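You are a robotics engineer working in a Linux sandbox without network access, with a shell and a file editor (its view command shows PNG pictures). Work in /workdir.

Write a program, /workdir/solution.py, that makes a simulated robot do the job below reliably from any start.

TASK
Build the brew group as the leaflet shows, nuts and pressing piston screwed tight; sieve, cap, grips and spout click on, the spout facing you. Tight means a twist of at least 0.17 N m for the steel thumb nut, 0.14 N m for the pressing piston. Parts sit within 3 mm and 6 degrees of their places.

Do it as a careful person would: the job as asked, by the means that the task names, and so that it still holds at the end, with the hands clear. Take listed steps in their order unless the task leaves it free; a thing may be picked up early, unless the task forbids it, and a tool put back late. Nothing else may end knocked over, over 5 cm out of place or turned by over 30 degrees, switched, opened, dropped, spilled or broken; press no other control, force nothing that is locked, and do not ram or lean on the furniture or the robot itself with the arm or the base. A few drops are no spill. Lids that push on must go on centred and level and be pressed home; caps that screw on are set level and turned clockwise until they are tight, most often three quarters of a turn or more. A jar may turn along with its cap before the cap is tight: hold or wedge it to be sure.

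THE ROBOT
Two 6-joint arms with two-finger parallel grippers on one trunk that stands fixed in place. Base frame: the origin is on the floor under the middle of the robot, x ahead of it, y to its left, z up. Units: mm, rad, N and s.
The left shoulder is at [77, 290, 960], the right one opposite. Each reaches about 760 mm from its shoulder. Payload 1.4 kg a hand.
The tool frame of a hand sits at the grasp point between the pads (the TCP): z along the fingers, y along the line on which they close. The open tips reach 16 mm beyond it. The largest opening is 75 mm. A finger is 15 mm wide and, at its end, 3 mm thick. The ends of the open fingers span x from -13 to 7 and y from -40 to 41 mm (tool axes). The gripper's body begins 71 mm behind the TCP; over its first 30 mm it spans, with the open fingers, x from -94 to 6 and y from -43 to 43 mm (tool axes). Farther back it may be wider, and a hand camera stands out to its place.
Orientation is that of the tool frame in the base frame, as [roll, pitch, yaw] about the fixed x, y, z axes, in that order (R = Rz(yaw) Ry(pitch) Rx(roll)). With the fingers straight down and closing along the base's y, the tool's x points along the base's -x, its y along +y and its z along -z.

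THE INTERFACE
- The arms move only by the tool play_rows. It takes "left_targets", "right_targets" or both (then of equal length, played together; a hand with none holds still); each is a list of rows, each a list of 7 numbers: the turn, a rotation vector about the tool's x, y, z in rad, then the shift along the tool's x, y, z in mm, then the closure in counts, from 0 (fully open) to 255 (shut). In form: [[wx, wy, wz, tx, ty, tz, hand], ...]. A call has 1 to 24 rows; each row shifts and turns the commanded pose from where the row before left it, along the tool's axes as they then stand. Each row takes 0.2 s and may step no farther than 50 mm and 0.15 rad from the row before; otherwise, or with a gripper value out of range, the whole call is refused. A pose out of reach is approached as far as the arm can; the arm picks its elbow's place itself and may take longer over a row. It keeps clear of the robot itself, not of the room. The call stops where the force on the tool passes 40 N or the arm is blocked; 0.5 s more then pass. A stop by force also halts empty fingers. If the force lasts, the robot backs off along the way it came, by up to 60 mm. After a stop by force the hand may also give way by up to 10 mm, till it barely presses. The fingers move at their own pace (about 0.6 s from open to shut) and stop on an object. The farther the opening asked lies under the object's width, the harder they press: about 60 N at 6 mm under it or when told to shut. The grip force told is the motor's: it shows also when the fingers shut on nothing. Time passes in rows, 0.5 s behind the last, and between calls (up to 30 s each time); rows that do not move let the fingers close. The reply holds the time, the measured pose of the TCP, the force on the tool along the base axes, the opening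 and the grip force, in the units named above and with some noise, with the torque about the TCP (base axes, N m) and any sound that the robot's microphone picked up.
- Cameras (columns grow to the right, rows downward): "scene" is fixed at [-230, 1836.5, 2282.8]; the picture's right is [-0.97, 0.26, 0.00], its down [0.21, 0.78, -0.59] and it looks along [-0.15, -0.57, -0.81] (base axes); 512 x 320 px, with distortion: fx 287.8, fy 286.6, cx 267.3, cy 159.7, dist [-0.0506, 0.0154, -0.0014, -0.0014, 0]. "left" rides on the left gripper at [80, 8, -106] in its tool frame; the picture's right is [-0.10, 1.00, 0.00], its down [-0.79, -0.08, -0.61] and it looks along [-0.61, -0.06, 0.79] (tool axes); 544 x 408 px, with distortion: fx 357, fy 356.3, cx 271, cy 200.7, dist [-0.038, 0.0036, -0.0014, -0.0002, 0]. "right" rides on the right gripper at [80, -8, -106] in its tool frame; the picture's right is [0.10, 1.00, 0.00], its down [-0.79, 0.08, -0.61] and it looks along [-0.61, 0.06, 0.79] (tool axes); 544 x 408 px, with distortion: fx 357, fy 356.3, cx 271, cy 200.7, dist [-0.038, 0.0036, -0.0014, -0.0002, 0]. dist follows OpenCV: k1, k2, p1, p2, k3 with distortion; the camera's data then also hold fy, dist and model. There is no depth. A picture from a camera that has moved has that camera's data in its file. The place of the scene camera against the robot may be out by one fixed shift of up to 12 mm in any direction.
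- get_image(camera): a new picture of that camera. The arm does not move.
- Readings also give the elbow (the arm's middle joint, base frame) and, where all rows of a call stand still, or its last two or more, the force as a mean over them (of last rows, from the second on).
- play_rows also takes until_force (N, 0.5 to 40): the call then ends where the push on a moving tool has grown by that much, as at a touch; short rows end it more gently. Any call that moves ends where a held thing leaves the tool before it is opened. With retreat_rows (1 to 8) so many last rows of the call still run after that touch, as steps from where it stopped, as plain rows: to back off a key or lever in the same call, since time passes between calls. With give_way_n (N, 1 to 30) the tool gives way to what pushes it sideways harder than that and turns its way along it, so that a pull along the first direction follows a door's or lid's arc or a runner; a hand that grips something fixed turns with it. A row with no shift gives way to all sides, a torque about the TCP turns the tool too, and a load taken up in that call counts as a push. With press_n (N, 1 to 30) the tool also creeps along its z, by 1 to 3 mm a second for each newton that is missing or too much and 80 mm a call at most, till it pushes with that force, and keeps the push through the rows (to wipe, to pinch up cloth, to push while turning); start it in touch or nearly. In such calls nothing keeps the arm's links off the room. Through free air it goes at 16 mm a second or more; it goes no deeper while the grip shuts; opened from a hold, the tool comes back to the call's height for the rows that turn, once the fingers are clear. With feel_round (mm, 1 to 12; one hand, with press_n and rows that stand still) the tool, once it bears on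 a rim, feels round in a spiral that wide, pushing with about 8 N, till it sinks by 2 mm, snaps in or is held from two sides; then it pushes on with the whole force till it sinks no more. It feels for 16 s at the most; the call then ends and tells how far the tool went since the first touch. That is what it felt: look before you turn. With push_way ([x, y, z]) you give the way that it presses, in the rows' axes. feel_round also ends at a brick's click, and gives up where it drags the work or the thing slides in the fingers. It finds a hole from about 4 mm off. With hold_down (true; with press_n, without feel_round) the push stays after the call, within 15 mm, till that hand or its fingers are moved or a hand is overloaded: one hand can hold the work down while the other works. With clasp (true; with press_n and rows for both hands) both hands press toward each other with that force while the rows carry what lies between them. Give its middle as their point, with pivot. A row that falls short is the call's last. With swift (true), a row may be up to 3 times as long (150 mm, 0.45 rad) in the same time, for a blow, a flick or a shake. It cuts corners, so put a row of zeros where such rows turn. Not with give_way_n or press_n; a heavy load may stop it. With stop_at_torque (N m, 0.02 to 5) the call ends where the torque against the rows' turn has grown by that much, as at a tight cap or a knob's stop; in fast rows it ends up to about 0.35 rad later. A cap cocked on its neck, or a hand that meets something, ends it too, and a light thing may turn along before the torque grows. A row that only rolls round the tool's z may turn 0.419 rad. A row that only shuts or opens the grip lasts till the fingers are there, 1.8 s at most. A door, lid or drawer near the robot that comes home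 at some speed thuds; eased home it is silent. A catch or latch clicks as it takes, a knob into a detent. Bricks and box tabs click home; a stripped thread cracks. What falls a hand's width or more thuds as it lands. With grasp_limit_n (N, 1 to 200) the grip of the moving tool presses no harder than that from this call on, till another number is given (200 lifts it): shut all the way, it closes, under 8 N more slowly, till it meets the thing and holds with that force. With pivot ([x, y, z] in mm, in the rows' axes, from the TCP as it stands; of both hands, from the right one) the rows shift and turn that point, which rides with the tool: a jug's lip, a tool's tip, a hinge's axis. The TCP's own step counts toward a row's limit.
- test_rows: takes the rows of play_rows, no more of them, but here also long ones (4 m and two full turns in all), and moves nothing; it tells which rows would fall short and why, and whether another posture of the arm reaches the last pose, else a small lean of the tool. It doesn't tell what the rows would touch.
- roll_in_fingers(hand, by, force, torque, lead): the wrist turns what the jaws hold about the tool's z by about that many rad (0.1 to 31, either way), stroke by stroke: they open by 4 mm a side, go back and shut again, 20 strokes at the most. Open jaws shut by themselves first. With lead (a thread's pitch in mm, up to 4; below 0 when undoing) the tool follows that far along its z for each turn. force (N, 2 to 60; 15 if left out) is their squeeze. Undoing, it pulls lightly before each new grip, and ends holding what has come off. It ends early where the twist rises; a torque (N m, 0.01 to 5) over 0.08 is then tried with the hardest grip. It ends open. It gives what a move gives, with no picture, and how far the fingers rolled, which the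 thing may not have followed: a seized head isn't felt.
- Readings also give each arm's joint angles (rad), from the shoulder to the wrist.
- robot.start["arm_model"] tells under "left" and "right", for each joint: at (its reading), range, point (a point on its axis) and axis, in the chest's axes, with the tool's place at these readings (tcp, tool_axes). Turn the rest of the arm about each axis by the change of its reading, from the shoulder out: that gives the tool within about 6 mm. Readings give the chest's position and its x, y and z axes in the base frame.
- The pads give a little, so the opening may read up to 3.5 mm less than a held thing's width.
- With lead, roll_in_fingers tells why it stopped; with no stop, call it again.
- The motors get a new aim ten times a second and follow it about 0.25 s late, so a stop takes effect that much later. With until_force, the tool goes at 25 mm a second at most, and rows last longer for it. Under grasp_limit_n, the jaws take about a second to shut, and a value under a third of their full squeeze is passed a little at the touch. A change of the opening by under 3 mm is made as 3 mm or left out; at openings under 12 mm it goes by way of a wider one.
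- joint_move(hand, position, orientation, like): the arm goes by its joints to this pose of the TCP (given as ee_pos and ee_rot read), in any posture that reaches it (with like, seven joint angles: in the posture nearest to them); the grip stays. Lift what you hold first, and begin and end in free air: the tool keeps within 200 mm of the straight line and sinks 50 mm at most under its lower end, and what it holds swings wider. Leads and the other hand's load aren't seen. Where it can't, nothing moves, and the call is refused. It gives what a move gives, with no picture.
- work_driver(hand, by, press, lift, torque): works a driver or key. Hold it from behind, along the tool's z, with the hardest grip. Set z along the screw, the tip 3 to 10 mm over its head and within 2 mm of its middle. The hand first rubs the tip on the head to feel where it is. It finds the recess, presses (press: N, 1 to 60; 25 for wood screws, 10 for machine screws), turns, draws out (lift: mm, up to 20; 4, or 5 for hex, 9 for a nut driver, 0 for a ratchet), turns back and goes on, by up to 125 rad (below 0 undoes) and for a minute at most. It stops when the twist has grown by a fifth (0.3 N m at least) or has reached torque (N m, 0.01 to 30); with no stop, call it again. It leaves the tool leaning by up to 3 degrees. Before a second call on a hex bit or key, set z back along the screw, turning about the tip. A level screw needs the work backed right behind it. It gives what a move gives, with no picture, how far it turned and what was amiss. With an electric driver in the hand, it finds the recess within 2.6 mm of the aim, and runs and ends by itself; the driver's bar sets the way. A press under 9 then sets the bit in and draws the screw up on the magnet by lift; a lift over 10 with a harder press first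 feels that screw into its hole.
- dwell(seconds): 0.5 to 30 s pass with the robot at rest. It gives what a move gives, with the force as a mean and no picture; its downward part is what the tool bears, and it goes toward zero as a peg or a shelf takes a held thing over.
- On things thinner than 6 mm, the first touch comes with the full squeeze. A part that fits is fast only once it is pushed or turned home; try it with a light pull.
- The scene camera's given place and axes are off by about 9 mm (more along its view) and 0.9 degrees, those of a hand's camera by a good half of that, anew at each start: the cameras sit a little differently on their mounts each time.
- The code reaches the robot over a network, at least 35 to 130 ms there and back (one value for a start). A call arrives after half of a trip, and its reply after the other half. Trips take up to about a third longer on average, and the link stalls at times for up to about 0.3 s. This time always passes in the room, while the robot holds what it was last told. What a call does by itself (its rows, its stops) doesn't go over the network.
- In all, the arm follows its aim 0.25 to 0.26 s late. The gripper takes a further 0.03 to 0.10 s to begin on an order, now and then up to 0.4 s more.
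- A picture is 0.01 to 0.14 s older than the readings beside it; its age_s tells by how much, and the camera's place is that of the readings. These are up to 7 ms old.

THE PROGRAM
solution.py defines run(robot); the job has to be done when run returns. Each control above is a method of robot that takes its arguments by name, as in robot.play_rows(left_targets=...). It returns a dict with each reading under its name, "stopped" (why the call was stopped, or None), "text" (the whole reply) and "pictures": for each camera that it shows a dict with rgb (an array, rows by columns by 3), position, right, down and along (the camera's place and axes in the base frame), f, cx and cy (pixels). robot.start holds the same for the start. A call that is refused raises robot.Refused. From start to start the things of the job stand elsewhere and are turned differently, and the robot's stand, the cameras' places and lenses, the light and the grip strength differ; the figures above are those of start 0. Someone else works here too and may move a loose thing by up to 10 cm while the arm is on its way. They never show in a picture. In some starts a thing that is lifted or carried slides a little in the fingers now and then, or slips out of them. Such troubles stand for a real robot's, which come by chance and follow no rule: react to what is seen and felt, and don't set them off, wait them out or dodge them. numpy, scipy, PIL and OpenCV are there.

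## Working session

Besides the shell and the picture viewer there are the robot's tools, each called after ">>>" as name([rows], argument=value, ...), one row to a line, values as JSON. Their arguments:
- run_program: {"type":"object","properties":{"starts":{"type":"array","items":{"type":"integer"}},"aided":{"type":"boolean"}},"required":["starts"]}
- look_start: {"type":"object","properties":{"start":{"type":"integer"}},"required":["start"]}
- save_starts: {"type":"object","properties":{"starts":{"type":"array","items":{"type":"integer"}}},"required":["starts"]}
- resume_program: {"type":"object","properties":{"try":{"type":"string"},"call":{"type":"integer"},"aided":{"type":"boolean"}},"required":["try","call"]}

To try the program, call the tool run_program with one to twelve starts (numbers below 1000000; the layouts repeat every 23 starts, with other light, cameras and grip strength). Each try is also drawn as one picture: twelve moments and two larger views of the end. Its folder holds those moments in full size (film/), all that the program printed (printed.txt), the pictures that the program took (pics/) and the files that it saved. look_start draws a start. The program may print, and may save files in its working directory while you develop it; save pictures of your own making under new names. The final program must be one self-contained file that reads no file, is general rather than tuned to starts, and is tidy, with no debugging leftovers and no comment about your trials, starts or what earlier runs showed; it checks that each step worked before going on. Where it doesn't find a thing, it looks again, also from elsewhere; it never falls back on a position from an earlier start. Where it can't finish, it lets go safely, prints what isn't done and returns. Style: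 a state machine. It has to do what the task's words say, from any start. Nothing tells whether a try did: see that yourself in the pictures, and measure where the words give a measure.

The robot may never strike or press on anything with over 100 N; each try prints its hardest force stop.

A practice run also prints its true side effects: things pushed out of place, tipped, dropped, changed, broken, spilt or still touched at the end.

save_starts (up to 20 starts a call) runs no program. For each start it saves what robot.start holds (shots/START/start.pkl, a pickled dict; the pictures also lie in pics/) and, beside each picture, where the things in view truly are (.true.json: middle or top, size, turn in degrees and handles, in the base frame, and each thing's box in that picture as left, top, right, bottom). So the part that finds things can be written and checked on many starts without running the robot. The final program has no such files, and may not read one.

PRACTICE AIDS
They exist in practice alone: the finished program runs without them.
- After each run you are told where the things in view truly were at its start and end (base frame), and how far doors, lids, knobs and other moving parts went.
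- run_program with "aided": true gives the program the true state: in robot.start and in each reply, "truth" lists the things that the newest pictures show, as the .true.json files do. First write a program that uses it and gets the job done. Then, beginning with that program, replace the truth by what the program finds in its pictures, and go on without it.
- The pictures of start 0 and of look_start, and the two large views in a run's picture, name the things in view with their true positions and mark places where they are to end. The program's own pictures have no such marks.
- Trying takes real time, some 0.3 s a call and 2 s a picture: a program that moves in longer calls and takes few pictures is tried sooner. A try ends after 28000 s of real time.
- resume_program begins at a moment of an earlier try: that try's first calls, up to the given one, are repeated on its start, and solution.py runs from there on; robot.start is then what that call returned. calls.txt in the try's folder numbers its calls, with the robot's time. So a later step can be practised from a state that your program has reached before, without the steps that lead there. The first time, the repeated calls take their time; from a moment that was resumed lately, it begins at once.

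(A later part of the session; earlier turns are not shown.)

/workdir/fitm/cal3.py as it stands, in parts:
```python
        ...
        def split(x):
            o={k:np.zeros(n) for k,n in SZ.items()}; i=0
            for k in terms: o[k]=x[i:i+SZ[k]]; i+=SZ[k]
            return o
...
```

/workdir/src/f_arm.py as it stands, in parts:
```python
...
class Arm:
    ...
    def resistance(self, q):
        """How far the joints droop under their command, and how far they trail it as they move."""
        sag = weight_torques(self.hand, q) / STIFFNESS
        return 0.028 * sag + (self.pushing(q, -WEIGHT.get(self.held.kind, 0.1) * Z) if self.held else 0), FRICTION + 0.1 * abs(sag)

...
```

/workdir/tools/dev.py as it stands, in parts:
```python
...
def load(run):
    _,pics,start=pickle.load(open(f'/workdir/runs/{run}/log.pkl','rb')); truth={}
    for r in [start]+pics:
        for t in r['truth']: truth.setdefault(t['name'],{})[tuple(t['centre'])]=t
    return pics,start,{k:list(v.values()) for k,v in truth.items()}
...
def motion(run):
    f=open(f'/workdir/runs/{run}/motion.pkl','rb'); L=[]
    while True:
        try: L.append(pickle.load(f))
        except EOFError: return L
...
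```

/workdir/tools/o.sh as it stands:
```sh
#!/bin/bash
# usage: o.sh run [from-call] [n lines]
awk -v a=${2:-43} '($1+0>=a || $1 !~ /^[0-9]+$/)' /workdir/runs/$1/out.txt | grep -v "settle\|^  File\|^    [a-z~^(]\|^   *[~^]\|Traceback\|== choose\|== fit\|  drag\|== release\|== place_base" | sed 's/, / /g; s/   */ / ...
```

>>> run_program(starts=[16,1,12], aided=true)

```text
start 16: the program ran to its end; ended at 552 s after 269 calls; force stops 0; side effects: none; picture: runs/021_start16/film.png
truly, at the start (base frame, mm): brew group base middle [489.0, -8.0, 810.0], turned -73.0 degrees; ejector piston middle [366.0, 189.0, 770.0], turned -61.0 degrees; locking pin middle [397.0, 236.0, 755.0], turned -88.0 degrees; piston ring middle [385.0, 301.0, 758.0], turned -88.0 degrees; brew cylinder middle [478.0, 203.0, 770.0], turned -88.0 degrees; long spring middle [475.0, 298.0, 777.0], turned -88.0 degrees; side frame middle [580.0, 296.0, 801.0], turned -88.0 degrees; long spring middle [473.0, 358.0, 777.0], turned -88.0 degrees; side frame middle [583.0, 207.0, 801.0], turned -88.0 degrees; head plate middle [649.0, -150.0, 755.0], turned -97.0 degrees; valve plunger middle [394.0, -144.0, 763.0], turned 57.0 degrees; coffee sieve middle [383.0, 370.0, 758.0], turned -88.0 degrees; steel thumb nut middle [532.0, -182.0, 755.0], turned 15.0 degrees; steel thumb nut middle [486.0, -194.0, 755.0], turned -39.0 degrees; pressing piston middle [474.0, -378.0, 778.0], turned -163.0 degrees; valve cap middle [334.0, -209.0, 752.0], turned -6.0 degrees
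truly, at the end (base frame, mm): brew group base middle [370.0, 1.0, 810.0], turned -93.0 degrees; ejector piston middle [370.0, 1.0, 778.0], turned -133.0 degrees; brew cylinder middle [479.0, 203.0, 770.0], turned -88.0 degrees; long spring middle [475.0, 297.0, 777.0], turned -88.0 degrees; side frame middle [581.0, 296.0, 801.0], turned -88.0 degrees; long spring middle [473.0, 357.0, 777.0], turned -88.0 degrees; side frame middle [584.0, 206.0, 801.0], turned -88.0 degrees; head plate middle [649.0, -150.0, 755.0], turned -97.0 degrees; valve plunger middle [495.0, -275.0, 763.0], turned 33.0 degrees; steel thumb nut middle [532.0, -182.0, 755.0], turned 15.0 degrees; steel thumb nut middle [486.0, -194.0, 755.0], turned -39.0 degrees; pressing piston middle [474.0, -378.0, 778.0], turned -163.0 degrees; valve cap middle [334.0, -209.0, 752.0], turned -6.0 degrees; coffee spout middle [655.0, -288.0, 749.0], turned 106.0 degrees; release grip middle [379.0, -205.0, 755.0], turned 1.0 degrees; release grip middle [351.0, -284.0, 755.0], turned 1.0 degrees
/workdir/src/j_space.py:110: RuntimeWarning: Mean of empty slice.
  arm, middle = self.arm, points.mean(0)
  ret = um.true_divide(

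start 1: the program ran to its end; ended at 658 s after 315 calls; force stops 0; side effects: none; picture: runs/021_start1/film.png
truly, at the start (base frame, mm): brew group base middle [570.0, 60.0, 810.0], turned -83.0 degrees; ejector piston middle [414.0, 240.0, 770.0], turned 176.0 degrees; locking pin middle [346.0, 317.0, 755.0], turned 102.0 degrees; piston ring middle [369.0, 368.0, 758.0], turned -91.0 degrees; brew cylinder middle [488.0, 246.0, 770.0], turned 91.0 degrees; long spring middle [459.0, 362.0, 777.0], turned -91.0 degrees; side frame middle [564.0, 356.0, 801.0], turned -91.0 degrees; long spring middle [460.0, 422.0, 777.0], turned -91.0 degrees; side frame middle [563.0, 266.0, 801.0], turned -91.0 degrees; head plate middle [626.0, -251.0, 759.0], turned -103.0 degrees; valve plunger middle [516.0, -364.0, 763.0], turned 3.0 degrees; coffee sieve middle [370.0, 438.0, 758.0], turned -91.0 degrees; steel thumb nut middle [535.0, -172.0, 755.0], turned -14.0 degrees; steel thumb nut middle [557.0, -112.0, 755.0], turned -163.0 degrees; pressing piston middle [509.0, -309.0, 778.0], turned -23.0 degrees; valve cap middle [401.0, -51.0, 752.0], turned 144.0 degrees
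truly, at the end (base frame, mm): brew group base middle [372.0, 30.0, 810.0], turned -90.0 degrees; ejector piston middle [414.0, 240.0, 770.0], turned 176.0 degrees; brew cylinder middle [488.0, 246.0, 770.0], turned 91.0 degrees; side frame middle [564.0, 356.0, 801.0], turned -91.0 degrees; side frame middle [563.0, 266.0, 801.0], turned -91.0 degrees; head plate middle [371.0, 29.0, 789.0], turned -91.0 degrees; valve plunger middle [507.0, -360.0, 763.0], turned 2.0 degrees; steel thumb nut middle [528.0, -167.0, 755.0], turned -15.0 degrees; steel thumb nut middle [372.0, 70.0, 883.0], turned -137.0 degrees; pressing piston middle [504.0, -306.0, 778.0], turned -31.0 degrees; valve cap middle [367.0, -215.0, 760.0], turned 127.0 degrees; coffee spout middle [433.0, -357.0, 757.0], turned -60.0 degrees; release grip middle [348.0, -320.0, 755.0], turned 147.0 degrees; brew group parts board middle [474.0, 336.0, 755.0], turned -91.0 degrees; brew group fittings board middle [481.0, -242.0, 748.0], turned -88.0 degrees; brew group leaflet middle [834.0, -41.0, 873.0], turned -90.0 degrees

start 12: the program ran to its end; ended at 660 s after 312 calls; force stops 0; side effects: bg side1 is still touched; picture: runs/021_start12/film.png
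truly, at the start (base frame, mm): brew group base middle [486.0, -39.0, 810.0], turned -2.0 degrees; ejector piston middle [349.0, 44.0, 762.0], turned -129.0 degrees; locking pin middle [328.0, 263.0, 748.0], turned 71.0 degrees; piston ring middle [396.0, 271.0, 758.0], turned -91.0 degrees; brew cylinder middle [491.0, 150.0, 770.0], turned -152.0 degrees; long spring middle [486.0, 264.0, 777.0], turned -91.0 degrees; side frame middle [591.0, 257.0, 801.0], turned -91.0 degrees; long spring middle [487.0, 324.0, 777.0], turned -91.0 degrees; side frame middle [590.0, 167.0, 801.0], turned -91.0 degrees; head plate middle [591.0, -290.0, 763.0], turned -90.0 degrees; valve plunger middle [736.0, -328.0, 755.0], turned 169.0 degrees; coffee sieve middle [398.0, 341.0, 758.0], turned -91.0 degrees; steel thumb nut middle [480.0, -200.0, 755.0], turned -121.0 degrees; steel thumb nut middle [521.0, -244.0, 755.0], turned 178.0 degrees; pressing piston middle [518.0, -364.0, 778.0], turned -9.0 degrees; valve cap middle [410.0, -439.0, 760.0], turned 41.0 degrees
truly, at the end (base frame, mm): brew group base middle [365.0, -31.0, 810.0], turned -87.0 degrees; ejector piston middle [376.0, -278.0, 770.0], turned 171.0 degrees; locking pin middle [320.0, 248.0, 747.0], turned -113.0 degrees; brew cylinder middle [365.0, -32.0, 804.0], turned 93.0 degrees; long spring middle [366.0, -71.0, 831.0], turned -130.0 degrees; side frame middle [363.0, 25.0, 809.0], turned -87.0 degrees; long spring middle [362.0, 9.0, 831.0], turned -124.0 degrees; side frame middle [368.0, -87.0, 809.0], turned -87.0 degrees; head plate middle [591.0, -290.0, 763.0], turned -90.0 degrees; valve plunger middle [736.0, -328.0, 755.0], turned 169.0 degrees; steel thumb nut middle [480.0,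 -200.0, 755.0], turned -121.0 degrees; steel thumb nut middle [521.0, -244.0, 755.0], turned 178.0 degrees; pressing piston middle [518.0, -364.0, 778.0], turned -9.0 degrees; valve cap middle [410.0, -439.0, 760.0], turned 41.0 degrees; release grip middle [329.0, 194.0, 747.0], turned -40.0 degrees; brew group fittings board middle [491.0, -325.0, 748.0], turned -90.0 degrees
```

```bash
cd /workdir; tail -12 /tmp/top.txt | cut -c1-90; for s in 16 1 12; do echo "##### $s"; tools/o.sh 021_start$s 43 110 | grep -v "found base"; done
```

```text
 5538 agent     20   0  643524 296204  60952 R  32.3   7.3   0:20.31 python3.13
  439 root      20   0   21648  15932   5548 S   0.4   0.4   0:45.36 python3.13
%Cpu(s): 46.2 us,  0.2 sy,  0.0 ni, 53.6 id,  0.0 wa,  0.0 hi,  0.0 si,  0.0 st 
 5534 agent     20   0  644004 298724  62992 R  38.9   7.3   0:45.14 python3.13
 5530 agent     20   0  640952 295464  62780 R  33.9   7.2   0:46.07 python3.13
 5538 agent     20   0  640920 295604  62956 S  19.0   7.2   0:31.74 python3.13
 2293 root      20   0       0      0      0 I   0.3   0.0   0:29.89 kdamond.0
%Cpu(s):  9.2 us,  0.3 sy,  0.0 ni, 90.4 id,  0.0 wa,  0.0 hi,  0.0 si,  0.0 st 
 5530 agent     20   0  640952 296108  62780 S  11.2   7.3   0:52.80 python3.13
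 5538 agent     20   0  640920 295792  62956 S   3.7   7.2   0:33.99 python3.13
 5534 agent     20   0  644004 298912  62992 S   3.0   7.3   0:46.96 python3.13
 2293 root      20   0       0      0      0 I   0.3   0.0   0:30.10 kdamond.0
##### 16
 46 found plunger 0.74 [396.0 -145.0 762.0] yaw -13 lean 0 off [2.3 -0.6 -0.7] true yaw 57.0 tilt 0
 48 take plunger right 0.59 [-1.5 -0.5 0.1]
 52 shut 10.5 11.8 1.5 [-1.0 -0.3 0.8 0.0 -0.1 0.3]
 57 == clear_way ejector piston cpu 45 wall 217 pics 21 t 127
 67 == fetch ejector piston cpu 47 wall 247 pics 23 t 148
 73 found ejector piston 0.54 [369.0 187.0 770.0] yaw -8 lean 0 off [2.9 -1.6 0.4] true yaw -61.0 tilt 0
 73 plan seat 1.0 left pick20 put20 w30+20 [0. 0. 0.]
 75 take ejector piston left 0.64 [0.27 0.93 0.08]
 79 shut 28.3 29.5 0.98 [2.7 -0.4 -0.1 -0.0 0.6 0.0]
 85 scores [0.71 0.55] hand [-0.7 -3.7 1.9 -1.4 0.9 0.0] shift [[-0.7 -0.0 -1.3] [0.6 -0.4 1.1]]
 91 peck 1.7 [0.0 0.0] [-1.4 -0.5 0.3 -0.6 0.2 0.2]
 92 peck 1.7 [1.1 -0.0] [0.0 1.7 -4.2 0.1 -0.2 0.3]
 93 slid [-0.23 0.97 -0.44 0.07 -0.15 -0.18]
 97 misfit ejector piston 0.63 [-0.39 -0.1 -0.57] 0.81 mine [-0.1 -0.1 37.3] true [0.0 0.0 38.0] tilt 0 z [756.0 801.0]
 97 == fetch locking pin cpu 51 wall 344 pics 30 t 201
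 101 found locking pin 0.72 [400.0 236.0 755.0] yaw -88 lean 90 off [3.0 0.4 -0.0] true yaw -88.0 tilt 0
 101 plan seat 1.1 left pick42 put48 w14+20 [0. 0. 0.]
 104 take locking pin left 0.78 [1.7 -1.0 2.0]
 108 shut 19.2 13.9 0.3 [-1.1 -0.5 -0.2 0.1 -0.2 -0.1]
 111 shut 12.2 13.9 1.0 [1.0 -0.2 0.3 0.0 -0.1 0.3]
Trouble: no view of the locking pin.
 115 == recover locking pin cpu 52 wall 399 pics 34 t 234
 120 SKIP locking pin
 120 == clear_way piston ring cpu 53 wall 416 pics 34 t 244
 124 found locking pin 0.59 [350.0 -16.0 747.0] yaw -133 lean 90 off [3.4 1.3 -0.1] true yaw -139.0 tilt 2
 126 take locking pin left 0.6 [-0.01 -0.31 0.49]
 129 shut 12.2 13.9 0.99 [0.25 0.43 0.95 -0.05 0.12 0.04]
 134 == clear_way piston ring cpu 58 wall 469 pics 37 t 277
 165 == fetch piston ring cpu 64 wall 579 pics 41 t 364
 165 plan seat 0.9 left pick20 put20 w39+20 [0. 0. 0.]
 168 take piston ring left 0.23 [-0.5 0.5 1.0]
 168 == fetch piston ring cpu 65 wall 588 pics 42 t 372
 172 found piston ring 0.84 [388.0 302.0 758.0] yaw 2 lean 0 off [3.0 0.8 -0.0] true yaw -88.0 tilt 0
 172 plan seat 0.9 left pick20 put20 w39+20 [0. 0. 0.]
 174 take piston ring left 0.75 [0.3 -0.2 1.3]
 178 shut 40.6 39 0.82 [-1.5 0.5 -0.3 0.1 -0.2 -0.1]
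 181 shut 40.6 39 1.1 [0.7 0.5 2.4 -0.1 -0.2 -0.0]
 183 shut 40.9 39 0.56 [0.9 0.6 2.7 -0.1 -0.1 -0.0]
 186 == fetch piston ring cpu 66 wall 630 pics 45 t 403
 190 found piston ring 0.79 [388.0 301.0 758.0] yaw 2 lean 0 off [2.8 1.4 -0.0] true yaw -88.0 tilt 0
 190 plan seat 0.9 left pick20 put20 w39+20 [0. 0. 0.]
 192 take piston ring left 0.76 [0.9 -0.5 1.2]
 196 shut 40.9 39 1.4 [-1.9 0.0 -0.8 -0.1 -0.1 -0.1]
 201 shut 40.6 39 0.6 [2.5 -0.0 1.6 0.3 0.3 0.1]
 205 shut 40.6 39 0.83 [0.7 0.1 2.0 0.1 -0.1 0.1]
 208 == fetch piston ring cpu 67 wall 686 pics 48 t 438
 212 found piston ring 0.7 [388.0 301.0 759.0] yaw -5 lean 0 off [3.1 0.7 0.7] true yaw -88.0 tilt 0
 212 plan seat 0.8 left pick20 put20 w39+20 [0. 0. 0.]
 214 take piston ring left 0.76 [0.6 -0.3 1.2]
 217 shut 40.6 39 1.4 [-0.55 -0.85 -0.99 -0.08 -0.17 0.41]
 221 shut 40.6 39 1.7 [-1.6 -1.6 1.5 0.1 -0.5 0.2]
 224 shut 36.4 39 0.88 [1.3 -1.4 3.1 0.3 0.1 0.1]
Trouble: the piston ring slipped from the fingers.
 226 == recover piston ring cpu 69 wall 743 pics 51 t 474
 269 found cylinder 0.59 [480.0 203.0 770.0] yaw 92 lean 0 off [0.5 -0.2 0.2] true yaw -88.0 tilt 0
 269 found sieve 0.76 [383.0 369.0 758.0] yaw 2 lean 0 off [0.4 0.4 0.5] true yaw -88.0 tilt 0
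 269 found piston ring 0.55 [384.0 302.0 758.0] yaw 2 lean 0 off [-2.2 1.6 -0.0] true yaw -83.0 tilt 0
 269 == fetch piston ring cpu 76 wall 853 pics 70 t 552
##### 1
 46 found cap 0.76 [404.0 -50.0 752.0] yaw -8 lean 0 off [3.4 0.7 -0.2] true yaw 144.0 tilt 0
 48 take cap right 0.77 [-2.2 0.1 0.2]
 52 shut 22.4 23.9 1.4 [0.2 1.4 -0.6 -0.2 -0.0 -0.0]
 57 == clear_way head plate cpu 47 wall 221 pics 21 t 127
 61 found grip 0.75 [439.0 -103.0 753.0] yaw 37 lean 19 no truth
 65 take grip left 0.57 [-3.3 0.1 -2.0]
 70 shut 29.5 30 1.7 [-1.2 0.2 0.6 -0.1 0.1 0.1]
 76 == clear_way head plate cpu 53 wall 294 pics 24 t 171
 154 == fetch head plate cpu 64 wall 552 pics 34 t 350
 158 found head plate 0.42 [629.0 -251.0 752.0] yaw 76 lean 6 off [2.9 0.5 -6.5] true yaw -103.0 tilt 16
 161 found head plate 0.42 [631.0 -251.0 751.0] yaw 77 lean 5 off [4.6 0.3 -7.6] true yaw -103.0 tilt 16
 161 plan bench 2.8 right pick37 put40 w56+19 [568. 32. 737.]
 163 take head plate right 0.49 [-0.8 -2.0 0.2]
 169 shut 58.3 56 2.1 [2.2 3.6 2.1 -0.7 0.4 0.6]
 173 shut 57.6 56 1.0 [2.0 0.5 0.3 -0.2 0.5 0.0]
 176 shut 57.2 56 1.1 [1.6 0.8 2.4 -0.2 0.2 0.3]
 181 == fetch head plate cpu 74 wall 632 pics 38 t 403
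Trouble: the left arm was held up.
 185 == recover head plate cpu 74 wall 644 pics 39 t 414
 227 found head plate 0.75 [565.0 40.0 745.0] yaw 47 lean 0 off [0.7 2.9 -1.7] true yaw -133.0 tilt 0
 227 found thumb nut 0.52 [530.0 -165.0 755.0] yaw -7 lean 0 off [2.4 1.6 0.4] true yaw -15.0 tilt 0
 227 found thumb nut 0.28 [368.0 438.0 763.0] yaw 4 lean 0 off [-182.6 546.1 8.2] true yaw -164.0 tilt 0
 227 == fetch head plate cpu 84 wall 748 pics 58 t 483
 232 found head plate 0.65 [566.0 40.0 745.0] yaw 47 lean 0 off [1.6 3.0 -1.8] true yaw -133.0 tilt 0
 232 plan bench 1.0 right pick30 put30 w56+19 [568. -0. 737.]
 234 take head plate right 0.77 [1.4 -0.5 -0.5]
 240 shut 57.2 56 0.56 [3.8 1.2 1.6 -0.0 0.6 -0.3]
 245 == fetch head plate cpu 86 wall 802 pics 61 t 524
 250 found head plate 0.68 [567.0 -1.0 745.0] yaw 48 lean 0 off [1.3 2.7 -1.5] true yaw -132.0 tilt 0
 250 plan seat 2.8 right pick10 put10 w5+20 [0. 0. 0.]
 253 take head plate right 0.72 [2.5 -2.6 -0.1]
 256 shut 4.8 5.4 0.72 [-0.1 -1.9 0.5 0.0 -0.0 0.0]
 262 scores [0.72 0.71] hand [0.1 -2.5 1.1 0.2 0.2 0.1] shift [[0.8 1.1 -2.9] [-0.4 -1.2 -0.5]]
 264 peck 0.12 [0.0 0.0] [0.4 -0.9 -7.3 -0.9 -1.0 0.2]
 265 slid [-0.1 0.6 1.9 0.1 0.1 -0.0]
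 266 push 4 0 [0.3 -0.6 -7.1 -0.5 -0.5 0.2]
 270 misfit head plate 0.15 [0.7 1.7 -2.8] 1.2 mine [0.7 1.9 124.4] true [1.0 -1.0 49.0] tilt 0 z [782.0 796.0]
 270 == fetch thumb nut cpu 87 wall 873 pics 68 t 567
 275 found thumb nut 0.33 [531.0 -167.0 755.0] yaw -3 lean 0 off [3.5 0.4 0.5] true yaw -15.0 tilt 0
 278 found thumb nut 0.46 [554.0 -106.0 756.0] yaw -4 lean 2 off [3.0 1.6 1.4] true yaw -164.0 tilt 0
 280 found thumb nut 0.46 [554.0 -107.0 757.0] yaw 0 lean 1 off [3.2 1.3 1.7] true yaw -164.0 tilt 0
 280 plan seat 0.5 right pick19 put20 w25+20 [0. 0. 0.]
 283 take thumb nut right 0.51 [0.0 -0.1 -3.0]
 287 shut 23.8 24.6 1.3 [0.6 -1.3 0.1 0.0 0.1 -0.0]
 293 scores [0.41 0.11 0.54] hand [-0.0 0.2 2.0 -0.5 0.0 0.0] shift [[-0.0 0.1 -0.9] [-0.2 -0.1 1.2]]
 297 peck 0.72 [0.0 0.0] [1.4 -0.2 -3.7 0.7 -0.1 0.3]
 301 misfit thumb nut 0.53 [-0.6 -0.2 9.4] 1.9 mine [-40.5 0.1 143.4] true [-40.0 0.0 143.0] tilt 0 z [875.0 890.0]
Trouble: the right arm was held up.
 302 == recover thumb nut cpu 93 wall 961 pics 77 t 624
Trouble: the base was not found.
 309 == recover thumb nut cpu 102 wall 989 pics 79 t 639
Trouble: the base was not found.
 315 == recover thumb nut cpu 111 wall 1017 pics 81 t 658
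##### 12
 46 found ejector piston 0.66 [350.0 44.0 762.0] yaw 9 lean 0 off [1.3 0.1 0.5] true yaw -129.0 tilt 0
 50 take ejector piston right 0.69 [-1.8 -1.2 0.5]
 54 shut 28.3 29.5 1.1 [0.3 -1.2 -0.2 0.1 0.1 0.0]
 59 == clear_way cylinder cpu 32 wall 216 pics 21 t 138
 63 found grip 0.62 [395.0 -174.0 747.0] yaw 137 lean 90 off [3.9 -0.0 0.0] true yaw 81.0 tilt 90
 67 take grip left 0.72 [-4.0 -0.5 -2.3]
 73 shut 29.3 30 1.2 [1.6 0.5 2.0 -0.2 0.2 -0.1]
 78 == clear_way cylinder cpu 34 wall 281 pics 24 t 179
 132 == fetch cylinder cpu 42 wall 485 pics 31 t 311
 137 found cylinder 0.4 [493.0 150.0 770.0] yaw 28 lean 0 off [1.1 -0.6 -0.0] true yaw -152.0 tilt 0
 139 found cylinder 0.45 [493.0 151.0 770.0] yaw 28 lean 0 off [1.5 -0.5 0.3] true yaw -152.0 tilt 0
 139 plan seat 0.2 left pick10 put10 w52+20 [0. 0. 0.]
 141 take cylinder left 0.65 [-0.57 0.61 0.54]
 146 shut 50.9 52 0.5 [1.5 1.2 1.5 -0.2 0.2 0.1]
 152 scores [0.71 0.61] hand [1.5 0.0 1.9 0.1 -0.1 -0.2] shift [[-0.4 0.4 -0.8] [1.5 0.3 1.8]]
 156 peck 0.57 [0.0 0.0] [-1.4 -0.1 -3.3 -0.9 1.1 -0.3]
 157 slid [0.7 0.3 1.6 0.1 -0.0 -0.1]
 158 push 4 0 [0.9 1.0 2.4 0.1 -0.2 -0.0]
 159 push 7 2.5 [1.3 -0.4 1.3 -0.0 -0.0 -0.2]
 163 misfit cylinder 0.67 [0.3 0.4 1.2] 0.2 mine [0.4 0.4 63.1] true [1.0 -0.1 64.0] tilt 0 z [782.0 826.0]
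 163 == fetch spring cpu 57 wall 602 pics 39 t 385
 163 plan seat 0.3 left pick20 put20 w13+20 [0. 0. 0.]
 166 take spring left 0.74 [0.9 1.5 1.0]
 170 shut 12.6 13.4 0.82 [-0.2 1.0 -0.98 0.1 0.02 -0.26]
 176 scores [0.7 0.6 0.39] hand [-0.3 -2.8 -0.8 0.1 0.2 0.0] shift [[-0.3 0.0 -1.8] [0.2 -1.0 -1.8]]
 180 peck 0.57 [-0.0 0.0] [-0.1 1.2 -3.5 0.8 -0.1 -0.0]
 181 slid [-1.5 -4.5 -0.2 -0.6 0.3 -0.0]
 185 misfit spring 0.61 [-0.62 -0.88 -0.29] 0.14 mine [39.4 -1.0 88.2] true [40.0 -1.1 91.0] tilt 0 z [802.0 860.0]
 185 == fetch spring cpu 58 wall 665 pics 44 t 422
 185 plan seat 0.1 left pick10 put10 w13+20 [0. 0. 0.]
 188 take spring left 0.66 [0.9 1.2 0.5]
 194 shut 12.8 13.4 0.77 [0.91 0.79 0.53 0.06 0.12 -0.08]
 200 scores [0.7 0.64 0.7 0.53] hand [-0.1 -0.3 1.8 -1.3 -0.0 0.0] shift [[-0.63 0.4 -0.71] [0.92 -0.24 0.13]]
 206 peck 1.7 [0.0 0.0] [1.0 -1.8 -0.1 -0.3 -1.0 -0.1]
 207 peck 1.7 [0.28 0.13] [1.8 -0.8 -0.1 -0.1 -1.1 -0.0]
 208 peck 1.7 [0.36 0.68] [2.1 0.7 -0.2 0.2 -1.1 -0.1]
 209 peck 1.7 [-0.37 0.57] [1.4 0.1 -0.1 0.1 -0.9 -0.0]
 210 peck 1.7 [0.16 0.81] [1.1 1.0 -0.1 0.3 -0.9 -0.2]
 211 peck 1.7 [-1.2 -0.7] [-0.9 0.3 -7.6 0.9 -0.3 -0.1]
 212 slid [-0.5 -0.4 2.3 0.1 0.0 0.2]
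 213 push 4 0 [-1.0 -0.3 3.1 0.1 -0.1 0.0]
 214 push 7 2.5 [-0.8 0.0 2.2 0.2 0.1 0.1]
 218 misfit spring 0.58 [-0.7 -0.5 -1.5] 0.53 mine [-40.6 -0.8 87.0] true [-40.1 -0.9 91.0] tilt 0 z [802.0 860.0]
 218 == fetch side frame cpu 59 wall 796 pics 49 t 489
 218 plan seat 1.1 left pick30 put30 w6+20 [0. 0. 0.]
 222 take side frame left 0.7 [0.0 1.6 -0.3]
 227 shut 5.0 5.8 0.4 [-0.7 -0.01 -0.38 -0.0 -0.1 -0.21]
 233 scores [0.72 0.76 0.71 0.52 0.81] hand [0.4 -0.2 2.4 0.0 -0.3 0.1] shift [[0.3 -0.5 -0.4] [-1.8 0.2 -0.8]]
 239 peck 1.5 [0.0 0.0] [-0.85 1.0 0.68 0.41 0.68 -0.08]
 240 peck 1.5 [-0.22 -0.35] [-2.2 0.8 0.7 0.3 0.8 -0.0]
 241 peck 1.5 [0.39 -0.24] [-1.4 0.9 0.5 0.3 0.7 -0.0]
 242 peck 1.5 [-0.35 0.32] [-0.7 1.3 0.5 0.3 0.6 -0.0]
 243 peck 1.5 [1.1 -0.8] [0.54 -0.38 0.18 0.01 0.36 -0.15]
 244 peck 1.5 [0.35 -0.28] [-1.2 0.1 0.8 0.3 0.7 -0.1]
 245 peck 1.5 [-1.2 1.8] [-3.2 1.5 0.9 0.5 1.1 0.0]
 250 scores [0.67 0.72 0.74 0.53 0.74] hand [0.05 0.91 0.42 0.58 -0.08 0.09] shift [[0.61 0.09 -0.75] [-0.82 -0.25 -0.74]]
 254 peck 0.55 [-0.0 0.0] [0.21 0.03 -0.45 0.33 0.38 -0.24]
 255 peck 0.55 [-0.13 0.06] [-1.7 -0.2 0.9 0.4 0.6 -0.2]
 256 peck 0.55 [0.54 -0.16] [-1.3 0.4 0.9 0.4 0.6 -0.2]
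 257 peck 0.55 [-0.46 0.11] [-2.0 0.6 1.0 0.4 0.6 -0.1]
 258 peck 0.55 [0.54 0.71] [-1.1 1.5 -0.2 0.4 0.5 -0.1]
 259 peck 0.55 [-1.2 1.1] [-1.0 1.4 -0.2 0.4 0.5 -0.1]
 260 peck 0.55 [-0.3 1.8] [-0.2 1.1 -0.2 0.4 0.4 -0.1]
Trouble: the side frame does not go in.
 261 == recover side frame cpu 61 wall 957 pics 54 t 576
 266 scores [0.7 0.78 0.76 0.53 0.79] hand [-0.04 -0.67 0.54 -0.43 0.08 -0.1] shift [[0.6 -0.4 -0.9] [-1.4 0.3 -1.2]]
 272 peck 0.98 [0.0 0.0] [-1.1 0.7 -4.2 -0.5 0.4 -0.2]
 273 slid [0.5 -0.2 1.1 -0.0 -0.0 -0.1]
 277 misfit side frame 0.78 [0.01 0.22 -0.36] 0.44 mine [56.2 -0.2 68.0] true [56.1 0.1 69.0] tilt 0 z [756.0 862.0]
 277 == fetch side frame cpu 62 wall 994 pics 58 t 593
 277 plan seat 1.0 left pick30 put30 w6+20 [0. 0. 0.]
 281 take side frame left 0.72 [0.7 1.9 -0.9]
 286 shut 5.1 5.8 0.85 [-1.5 -0.4 -0.1 0.2 -0.2 -0.0]
 292 scores [0.66 0.68 0.51 0.58 0.74 0.69] hand [-0.3 2.6 1.4 2.4 0.1 -0.1] shift [[-0.4 0.1 -0.7] [1.0 -0.2 -1.1]]
 297 peck 0.37 [0.0 0.0] [0.4 -0.1 -1.5 0.1 -0.6 -0.1]
 298 peck 0.37 [0.33 0.19] [0.2 0.4 -1.9 0.2 -0.6 -0.2]
 299 peck 0.37 [0.53 -0.74] [-0.08 -0.93 -0.81 -0.1 -0.53 -0.11]
 300 peck 0.37 [-0.04 -0.33] [-0.08 -0.94 -0.75 -0.19 -0.61 -0.15]
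 301 peck 0.37 [0.74 0.54] [-0.0 -0.4 -1.0 -0.1 -0.6 -0.2]
 302 peck 0.37 [0.8 1.0] [1.6 1.1 1.2 0.2 -0.9 -0.2]
 303 peck 0.37 [0.09 0.48] [2.0 0.5 1.4 0.0 -1.0 -0.2]
 308 scores [0.61 0.7 0.51 0.54 0.76 0.82] hand [0.0 -1.0 0.1 -2.3 -0.0 -0.1] shift [[0.4 0.3 -1.2] [-1.4 -0.5 -2.0]]
 311 peck 0.59 [0.0 0.0] [-0.1 -0.4 -3.4 0.2 -0.4 0.0]
 312 slid [-1.0 -1.1 0.2 -0.2 0.2 0.1]
```

```bash
cd /workdir; cat > fitm/tr.py <<'E'
exec(open('/workdir/tools/dev.py').read())
st=pickle.load(open('/workdir/shots/0/start.pkl','rb')); A={h:Arm(h,st) for h in HANDS}
run,lo,hi=sys.argv[1],int(sys.argv[2]),int(sys.argv[3]); f=lambda v:' '.join('%4d'%round(x) for x in v)
for r in motion(run):
    n,h,q0,a0,aims,q1,held,stack=r[:8]
    if lo<=n<=hi and len(aims): print(n,stack[-2][:6],len(aims),'moved',f((q1-q0)*1e3),'| lag',f((aims[-1]-q1)*1e3))
    if n==lo: d,fr=A[h].resistance(q1); print('q',q1,'droop',f(d*1e3),'fr',f(fr*1e3))
E
python3 fitm/tr.py 021_start12 234 245;python3 fitm/tr.py 021_start12 251 260; python3 fitm/tr.py 021_start12 201 211; python3 fitm/tr.py 021_start16 86 92; grep -h "settle" runs/021_start12/out.txt | awk '($1>=233 && $1<=245)||($1>=200&&$1<=206)'
```

```text
234 correc 1 moved    3   17    0    0    0    0 | lag    7   17   14  -14   15    0
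q [-1.02  0.7   1.26  0.92  0.46  1.08] droop    0    4    2    1    0    0 fr    5   23   14   12   11   11
235 settle 4 moved   -1   -2    0   -3    3    0 | lag    1   -5   -4  -15   -6    0
236 settle 4 moved   -2    1   -1    3    4    0 | lag    2   -8   -3  -19   -8    0
237 settle 4 moved   -1   -1    0    4    2    0 | lag    1   -7   -4  -24   -5    0
238 settle 4 moved    1    1   -1   -6    5    2 | lag   -1   -8   -3  -22   -9   -2
239 peck 5 moved   -1   11    0    0    0   -2 | lag    1   31   -4   -4    3    2
240 peck 12 moved    1   -1    0    4    0    0 | lag   -1   32   -4   -7   -2    0
241 peck 12 moved    0    1   -1   -2   -2    0 | lag    0   31   -3   -7   -3    0
242 peck 12 moved    0    0    1   -3    0    0 | lag    0   32   -5   -2   -1    0
243 peck 12 moved    0    0    0    0   -7    0 | lag    0   31   -4   -5    0    0
244 peck 12 moved   -1   -1   -1    5    7    0 | lag    1   31   -4   -8   -4    0
245 peck 12 moved    1    1   -1    3    7    0 | lag   -1   31   -3  -10    2    0
251 correc 1 moved    2    5   -1    1   -6   -4 | lag    4   24  -25   13  -10  -10
q [-1.02  0.7   1.25  0.92  0.46  1.07] droop    0    4    2    1    0    0 fr    5   23   14   12   11   11
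252 settle 4 moved   -2    0   -3   -1   -1    0 | lag    2   -7   -1  -19   -5    0
253 settle 4 moved   -1    0    0   -2    5    0 | lag    1   -7   -4  -17   -4    0
254 peck 5 moved   -1   14    1   -3    2    0 | lag    1   29   -5    0    1    0
255 peck 12 moved    0   -3    0    7    3    0 | lag    0   32   -4   -9    1    0
256 peck 12 moved    1    1   -1   -1    0    0 | lag   -1   32   -3   -9   -1    0
257 peck 12 moved    1    0    0    2    0    0 | lag   -1   32   -4   -8    1    0
258 peck 12 moved    1    3    0   -6    0    0 | lag   -1   30   -4   -5   -2    0
259 peck 12 moved    0    0    0    0    0    0 | lag    0   30   -4   -2    2    0
260 peck 12 moved    0    0    0   -1   -2    0 | lag    0   30   -4   -5    5    0
201 correc 1 moved   -3   17  -15   13    0    0 | lag    3   27  -31   20    0    0
q [-0.76  0.62  1.14  1.22  0.02  0.09] droop    0    4    2    0    0    0 fr    5   22   14   11    9   11
202 settle 4 moved   -2   -1   -1   -1    2    2 | lag    2   -3   -1  -14   -7   -2
203 settle 4 moved    0    0    0    0    9    0 | lag    0   -4   -2  -15   -9    0
204 settle 4 moved    0    0    0   -1    0    0 | lag    0   -4   -2  -15  -12    0
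205 settle 4 moved   -1   -1    1   -8    0    0 | lag    1   -4   -3   -8  -14    0
206 peck 5 moved   -1   15   -1    0    3    0 | lag    1   35   -2    0   -3    0
207 peck 12 moved    1    0    0    3    2    0 | lag   -1   35   -2    3   -5    0
208 peck 12 moved    0    1   -1    6    0   -2 | lag    0   34   -1   -2   -7    2
209 peck 12 moved    1    0    0   -2   -4    2 | lag   -1   35   -2    1   -7   -2
210 peck 12 moved   -1    0    0    3    0   -2 | lag    1   35   -2   -1   -5    2
211 peck 12 moved    0   19    0   -7  -10    2 | lag    0   16   -2    1    0   -2
86 correc 1 moved   -5    0    0    0   28   -4 | lag   -6   32  -34   16   11  -12
q [-0.62  0.97  0.97  1.01 -0.25 -0.8 ] droop    0    4    2    1    0    0 fr    5   25   14   11   10   11
87 settle 4 moved    2    0   -2    0    0    0 | lag   -2   -5    0  -24  -11    0
88 settle 4 moved    1    1   -3   -4   -2    0 | lag   -1   -6    1  -25  -16    0
89 settle 4 moved    1   -2    3  -16  -10    0 | lag   -1   -3   -5  -10  -10    0
90 settle 4 moved   -2    0    0    2    0    0 | lag    2   -5   -3  -12  -12    0
91 peck 5 moved    0    3   16   -5    0    0 | lag    0   43  -18    4    0    0
92 peck 12 moved   -1    5    7   -9   14    0 | lag    1   29   -9    3   -6    0
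 200      settle 1.3 7.4 [3, 4] [-4.3, 0.1]
 201      settle 1.9 5.1 [3, 4] [-5.1, 4.9]
 202      settle 1.5 5.8 [3, 4] [-3.8, 4.6]
 203      settle 1.5 6.0 [3, 4] [-3.8, -4.3]
 204      settle 1.2 6.0 [3, 4] [-2.1, -4.5]
 233      settle 2.7 11.5 [3, 4] [-5.2, 8.6]
 234      settle 1.7 3.6 [3, 4] [-4.8, 3.7]
 235      settle 0.66 4.9 [3, 4] [-1.7, 1.6]
 236      settle 1.3 4.9 [3, 4] [-4.0, 1.3]
 237      settle 2.6 5.1 [3, 4] [-8.1, 0.7]
```

```bash
cd /workdir; sed -i "s/f((aims\[-1\]-q1)\*1e3))$/f((aims[-1]-q1)*1e3),'| felt',f(-jacobian(h,q1).T@np.r_[r[8],np.array(r[9])*1e3]\/STIFFNESS*1e3))/" fitm/tr.py; python3 fitm/tr.py 021_start16 81 93; python3 fitm/tr.py 021_start12 234 240; grep -h "settle" runs/021_start16/out.txt | awk '($1>=85 && $1<=91)'; grep " ! " runs/021*/out.txt | cut -c1-300
```

```text
81 follow 19 moved -280  705 -1230  598 -269 -803 | lag   -8    7    6  -15   -8   14 | felt   -2    8   10   56   -5    8
q [-0.61  0.93  0.92  1.05 -0.28 -0.81] droop    0    4    2    1    0    0 fr    5   24   14   12   10   11
82 follow 8 moved   -1   41   48  -50    5    7 | lag   -7   23   -6   -8   11    8 | felt    5   -2   -9  -73   13   -8
84 follow 12 moved  971 -314  578 -782  183  -35 | lag   -1  -22   25  -21   13   -4 | felt    5    4    8   36   24   -9
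86 correc 1 moved   -5    0    0    0   28   -4 | lag   -6   32  -34   16   11  -12 | felt   -1   -8  -14  -89   -2  -14
87 settle 4 moved    2    0   -2    0    0    0 | lag   -2   -5    0  -24  -11    0 | felt   -3   -8   -9  -51  -11   -4
88 settle 4 moved    1    1   -3   -4   -2    0 | lag   -1   -6    1  -25  -16    0 | felt    1   -9  -13  -76    1  -10
89 settle 4 moved    1   -2    3  -16  -10    0 | lag   -1   -3   -5  -10  -10    0 | felt    4   -1    3   30    7    0
90 settle 4 moved   -2    0    0    2    0    0 | lag    2   -5   -3  -12  -12    0 | felt    8   -4   -1    9   16   -1
91 peck 5 moved    0    3   16   -5    0    0 | lag    0   43  -18    4    0    0 | felt    1   18    8  -15    7   -3
92 peck 12 moved   -1    5    7   -9   14    0 | lag    1   29   -9    3   -6    0 | felt    3    8    4   -8   11   -1
93 follow 6 moved   -1   23   39  -59   -2   -7 | lag   -5   28    6  -15  -12   -7 | felt   -4   21    9  -15   -7   -5
234 correc 1 moved    3   17    0    0    0    0 | lag    7   17   14  -14   15    0 | felt   -5    2    0   -7  -14   -1
q [-1.02  0.7   1.26  0.92  0.46  1.08] droop    0    4    2    1    0    0 fr    5   23   14   12   11   11
235 settle 4 moved   -1   -2    0   -3    3    0 | lag    1   -5   -4  -15   -6    0 | felt    9   -3   -2   -4   25    0
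236 settle 4 moved   -2    1   -1    3    4    0 | lag    2   -8   -3  -19   -8    0 | felt   -1   -7   -8  -35    2    5
237 settle 4 moved   -1   -1    0    4    2    0 | lag    1   -7   -4  -24   -5    0 | felt   -1   -9   -9  -38    4    6
238 settle 4 moved    1    1   -1   -6    5    2 | lag   -1   -8   -3  -22   -9   -2 | felt    1   -8   -7  -19    8    5
239 peck 5 moved   -1   11    0    0    0   -2 | lag    1   31   -4   -4    3    2 | felt   -3    8   -5  -74  -18   13
240 peck 12 moved    1   -1    0    4    0    0 | lag   -1   32   -4   -7   -2    0 | felt   -9    3   -9  -82  -35   17
  85      settle 5.5 4.3 [3, 4] [-13.8, 16.5]
  86      settle 3.8 3.8 [3, 4] [-13.4, 0.4]
  87      settle 3.8 4.5 [3, 4] [-12.6, -6.1]
  88      settle 2.2 5.0 [3, 4] [-6.6, -5.5]
  89      settle 1.9 6.1 [3, 4] [6.8, 1.4]
```

```bash
cd /workdir; cat > fitm/tr2.py <<'E'
exec(open('/workdir/tools/dev.py').read())
st=pickle.load(open('/workdir/shots/0/start.pkl','rb')); A={h:Arm(h,st) for h in HANDS}
for run in sys.argv[1:]:
    L=[r for r in motion(run) if len(r[4])]
    for h in HANDS:
        o=''
        for j in (3,4):
            tr=[(r[4][-1]-r[5])[j]*1e3 for r in L if r[1]==h and r[7][-2]=='settle']
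            dn=[(r[4][-1]-r[5])[j]*1e3 for r in L if r[1]==h and r[7][-2]=='follow' and len(r[4])>3 and (r[4][-1]-r[4][-4])[j]<-0.01]
            up=[(r[4][-1]-r[5])[j]*1e3 for r in L if r[1]==h and r[7][-2]=='follow' and len(r[4])>3 and (r[4][-1]-r[4][-4])[j]>0.01]
            if len(tr)>4: o+=' | '+' '.join('%s %.1f±%.1f(%d)'%(n,np.median(v),1.48*np.median(abs(v-np.median(v))),len(v)) for n,v in (('trim',tr),('dn',dn),('up',up)))
        if o: print(run,h,o)
E
python3 fitm/tr2.py 021_start{12,16,1} 018_start{10,16}; python3 fitm/tr.py 021_start1 182 186;python3 fitm/tr.py 021_start1 297 303
```

```text
021_start12 left  | trim -15.2±6.0(21) dn -13.4±5.5(36) up 9.1±4.7(21) | trim -7.8±4.4(21) dn -12.1±2.5(13) up 13.0±6.5(7)
021_start16 left  | trim -18.2±8.8(6) dn -14.7±7.8(40) up 5.2±5.8(24) | trim -10.3±1.5(6) dn -11.4±2.4(16) up 10.0±2.6(17)
018_start10 left  | trim -21.8±5.0(14) dn -12.1±4.6(21) up 10.7±5.9(17) | trim -8.0±2.8(14) dn -10.2±4.9(10) up 9.9±0.7(4)
018_start16 left  | trim -9.1±7.0(14) dn -11.1±7.8(14) up 11.6±8.8(12) | trim -9.8±1.2(14) dn -9.6±5.7(7) up 10.9±3.0(4)
182 follow 7 moved   43  127 -509  724 -118 -173 | lag    8   25  -18   23  -12  -10 | felt    1   -4  -12  -88    1   -5
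q [ 0.6   0.92  1.05  0.79 -0.02 -0.12] droop    0    4    2    1    0    0 fr    5   24   14   14    9   11
184 follow 20 moved -1104 -788  597  559    2  379 | lag   -3  -16    6   15   11   10 | felt    1    2   11   65    6   -2
185 follow 16 moved -932 1018 -1142  -54  -85  -60 | lag    3   -6   52  -50   -5  -16 | felt    1  -13  -16 -123    3   -9
297 peck 5 moved    1   14    0   -4    1    0 | lag   -1   24   -3    1   -1    0 | felt   -2    4   -5  -59    6   -6
q [ 0.88  0.69  1.22  0.87 -0.02 -0.14] droop    0    4    2    1    0    0 fr    5   23   14   13    9   11
298 let_go 1 moved   -1   -1    0    1    0    0 | lag    1   -5   -3   -4    0    0 | felt   -5   -5   -9  -46   -1   -3
299 follow 6 moved   -2   -2  -76   77    0    5 | lag   -4  -32  -19   19    2    9 | felt    1   -9   -4    7    3    2
302 follow 10 moved   65  410 -719  529   21  728 | lag    1  114   -1   55   12   11 | felt   -3   96   51   23   13    2
```

```bash
cd /workdir; cat > tools/v.py <<'E'
import sys,cv2,numpy as np
"""v.py run:call ... -> pics/a.png (overlays, two per row)"""
ims=[]
for a in sys.argv[1:]:
    if ':' in a: run,a=a.split(':')
    im=cv2.imread('/workdir/runs/%s/v%04d.jpg'%(run,int(a))); ims+=[im[:,k:k+420] for k in range(0,im.shape[1],420)]
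c=4 if len(ims)>3 else len(ims)
while len(ims)%c: ims.append(ims[0]*0)
cv2.imwrite('/workdir/pics/a.png',cv2.resize(np.vstack([np.hstack(ims[i:i+c]) for i in range(0,len(ims),c)]),None,fx=0.85,fy=0.85,interpolation=cv2.INTER_AREA))
E
python3 tools/v.py 021_start16:85 168 174 021_start1:262 250
```

```text
(no output)
```

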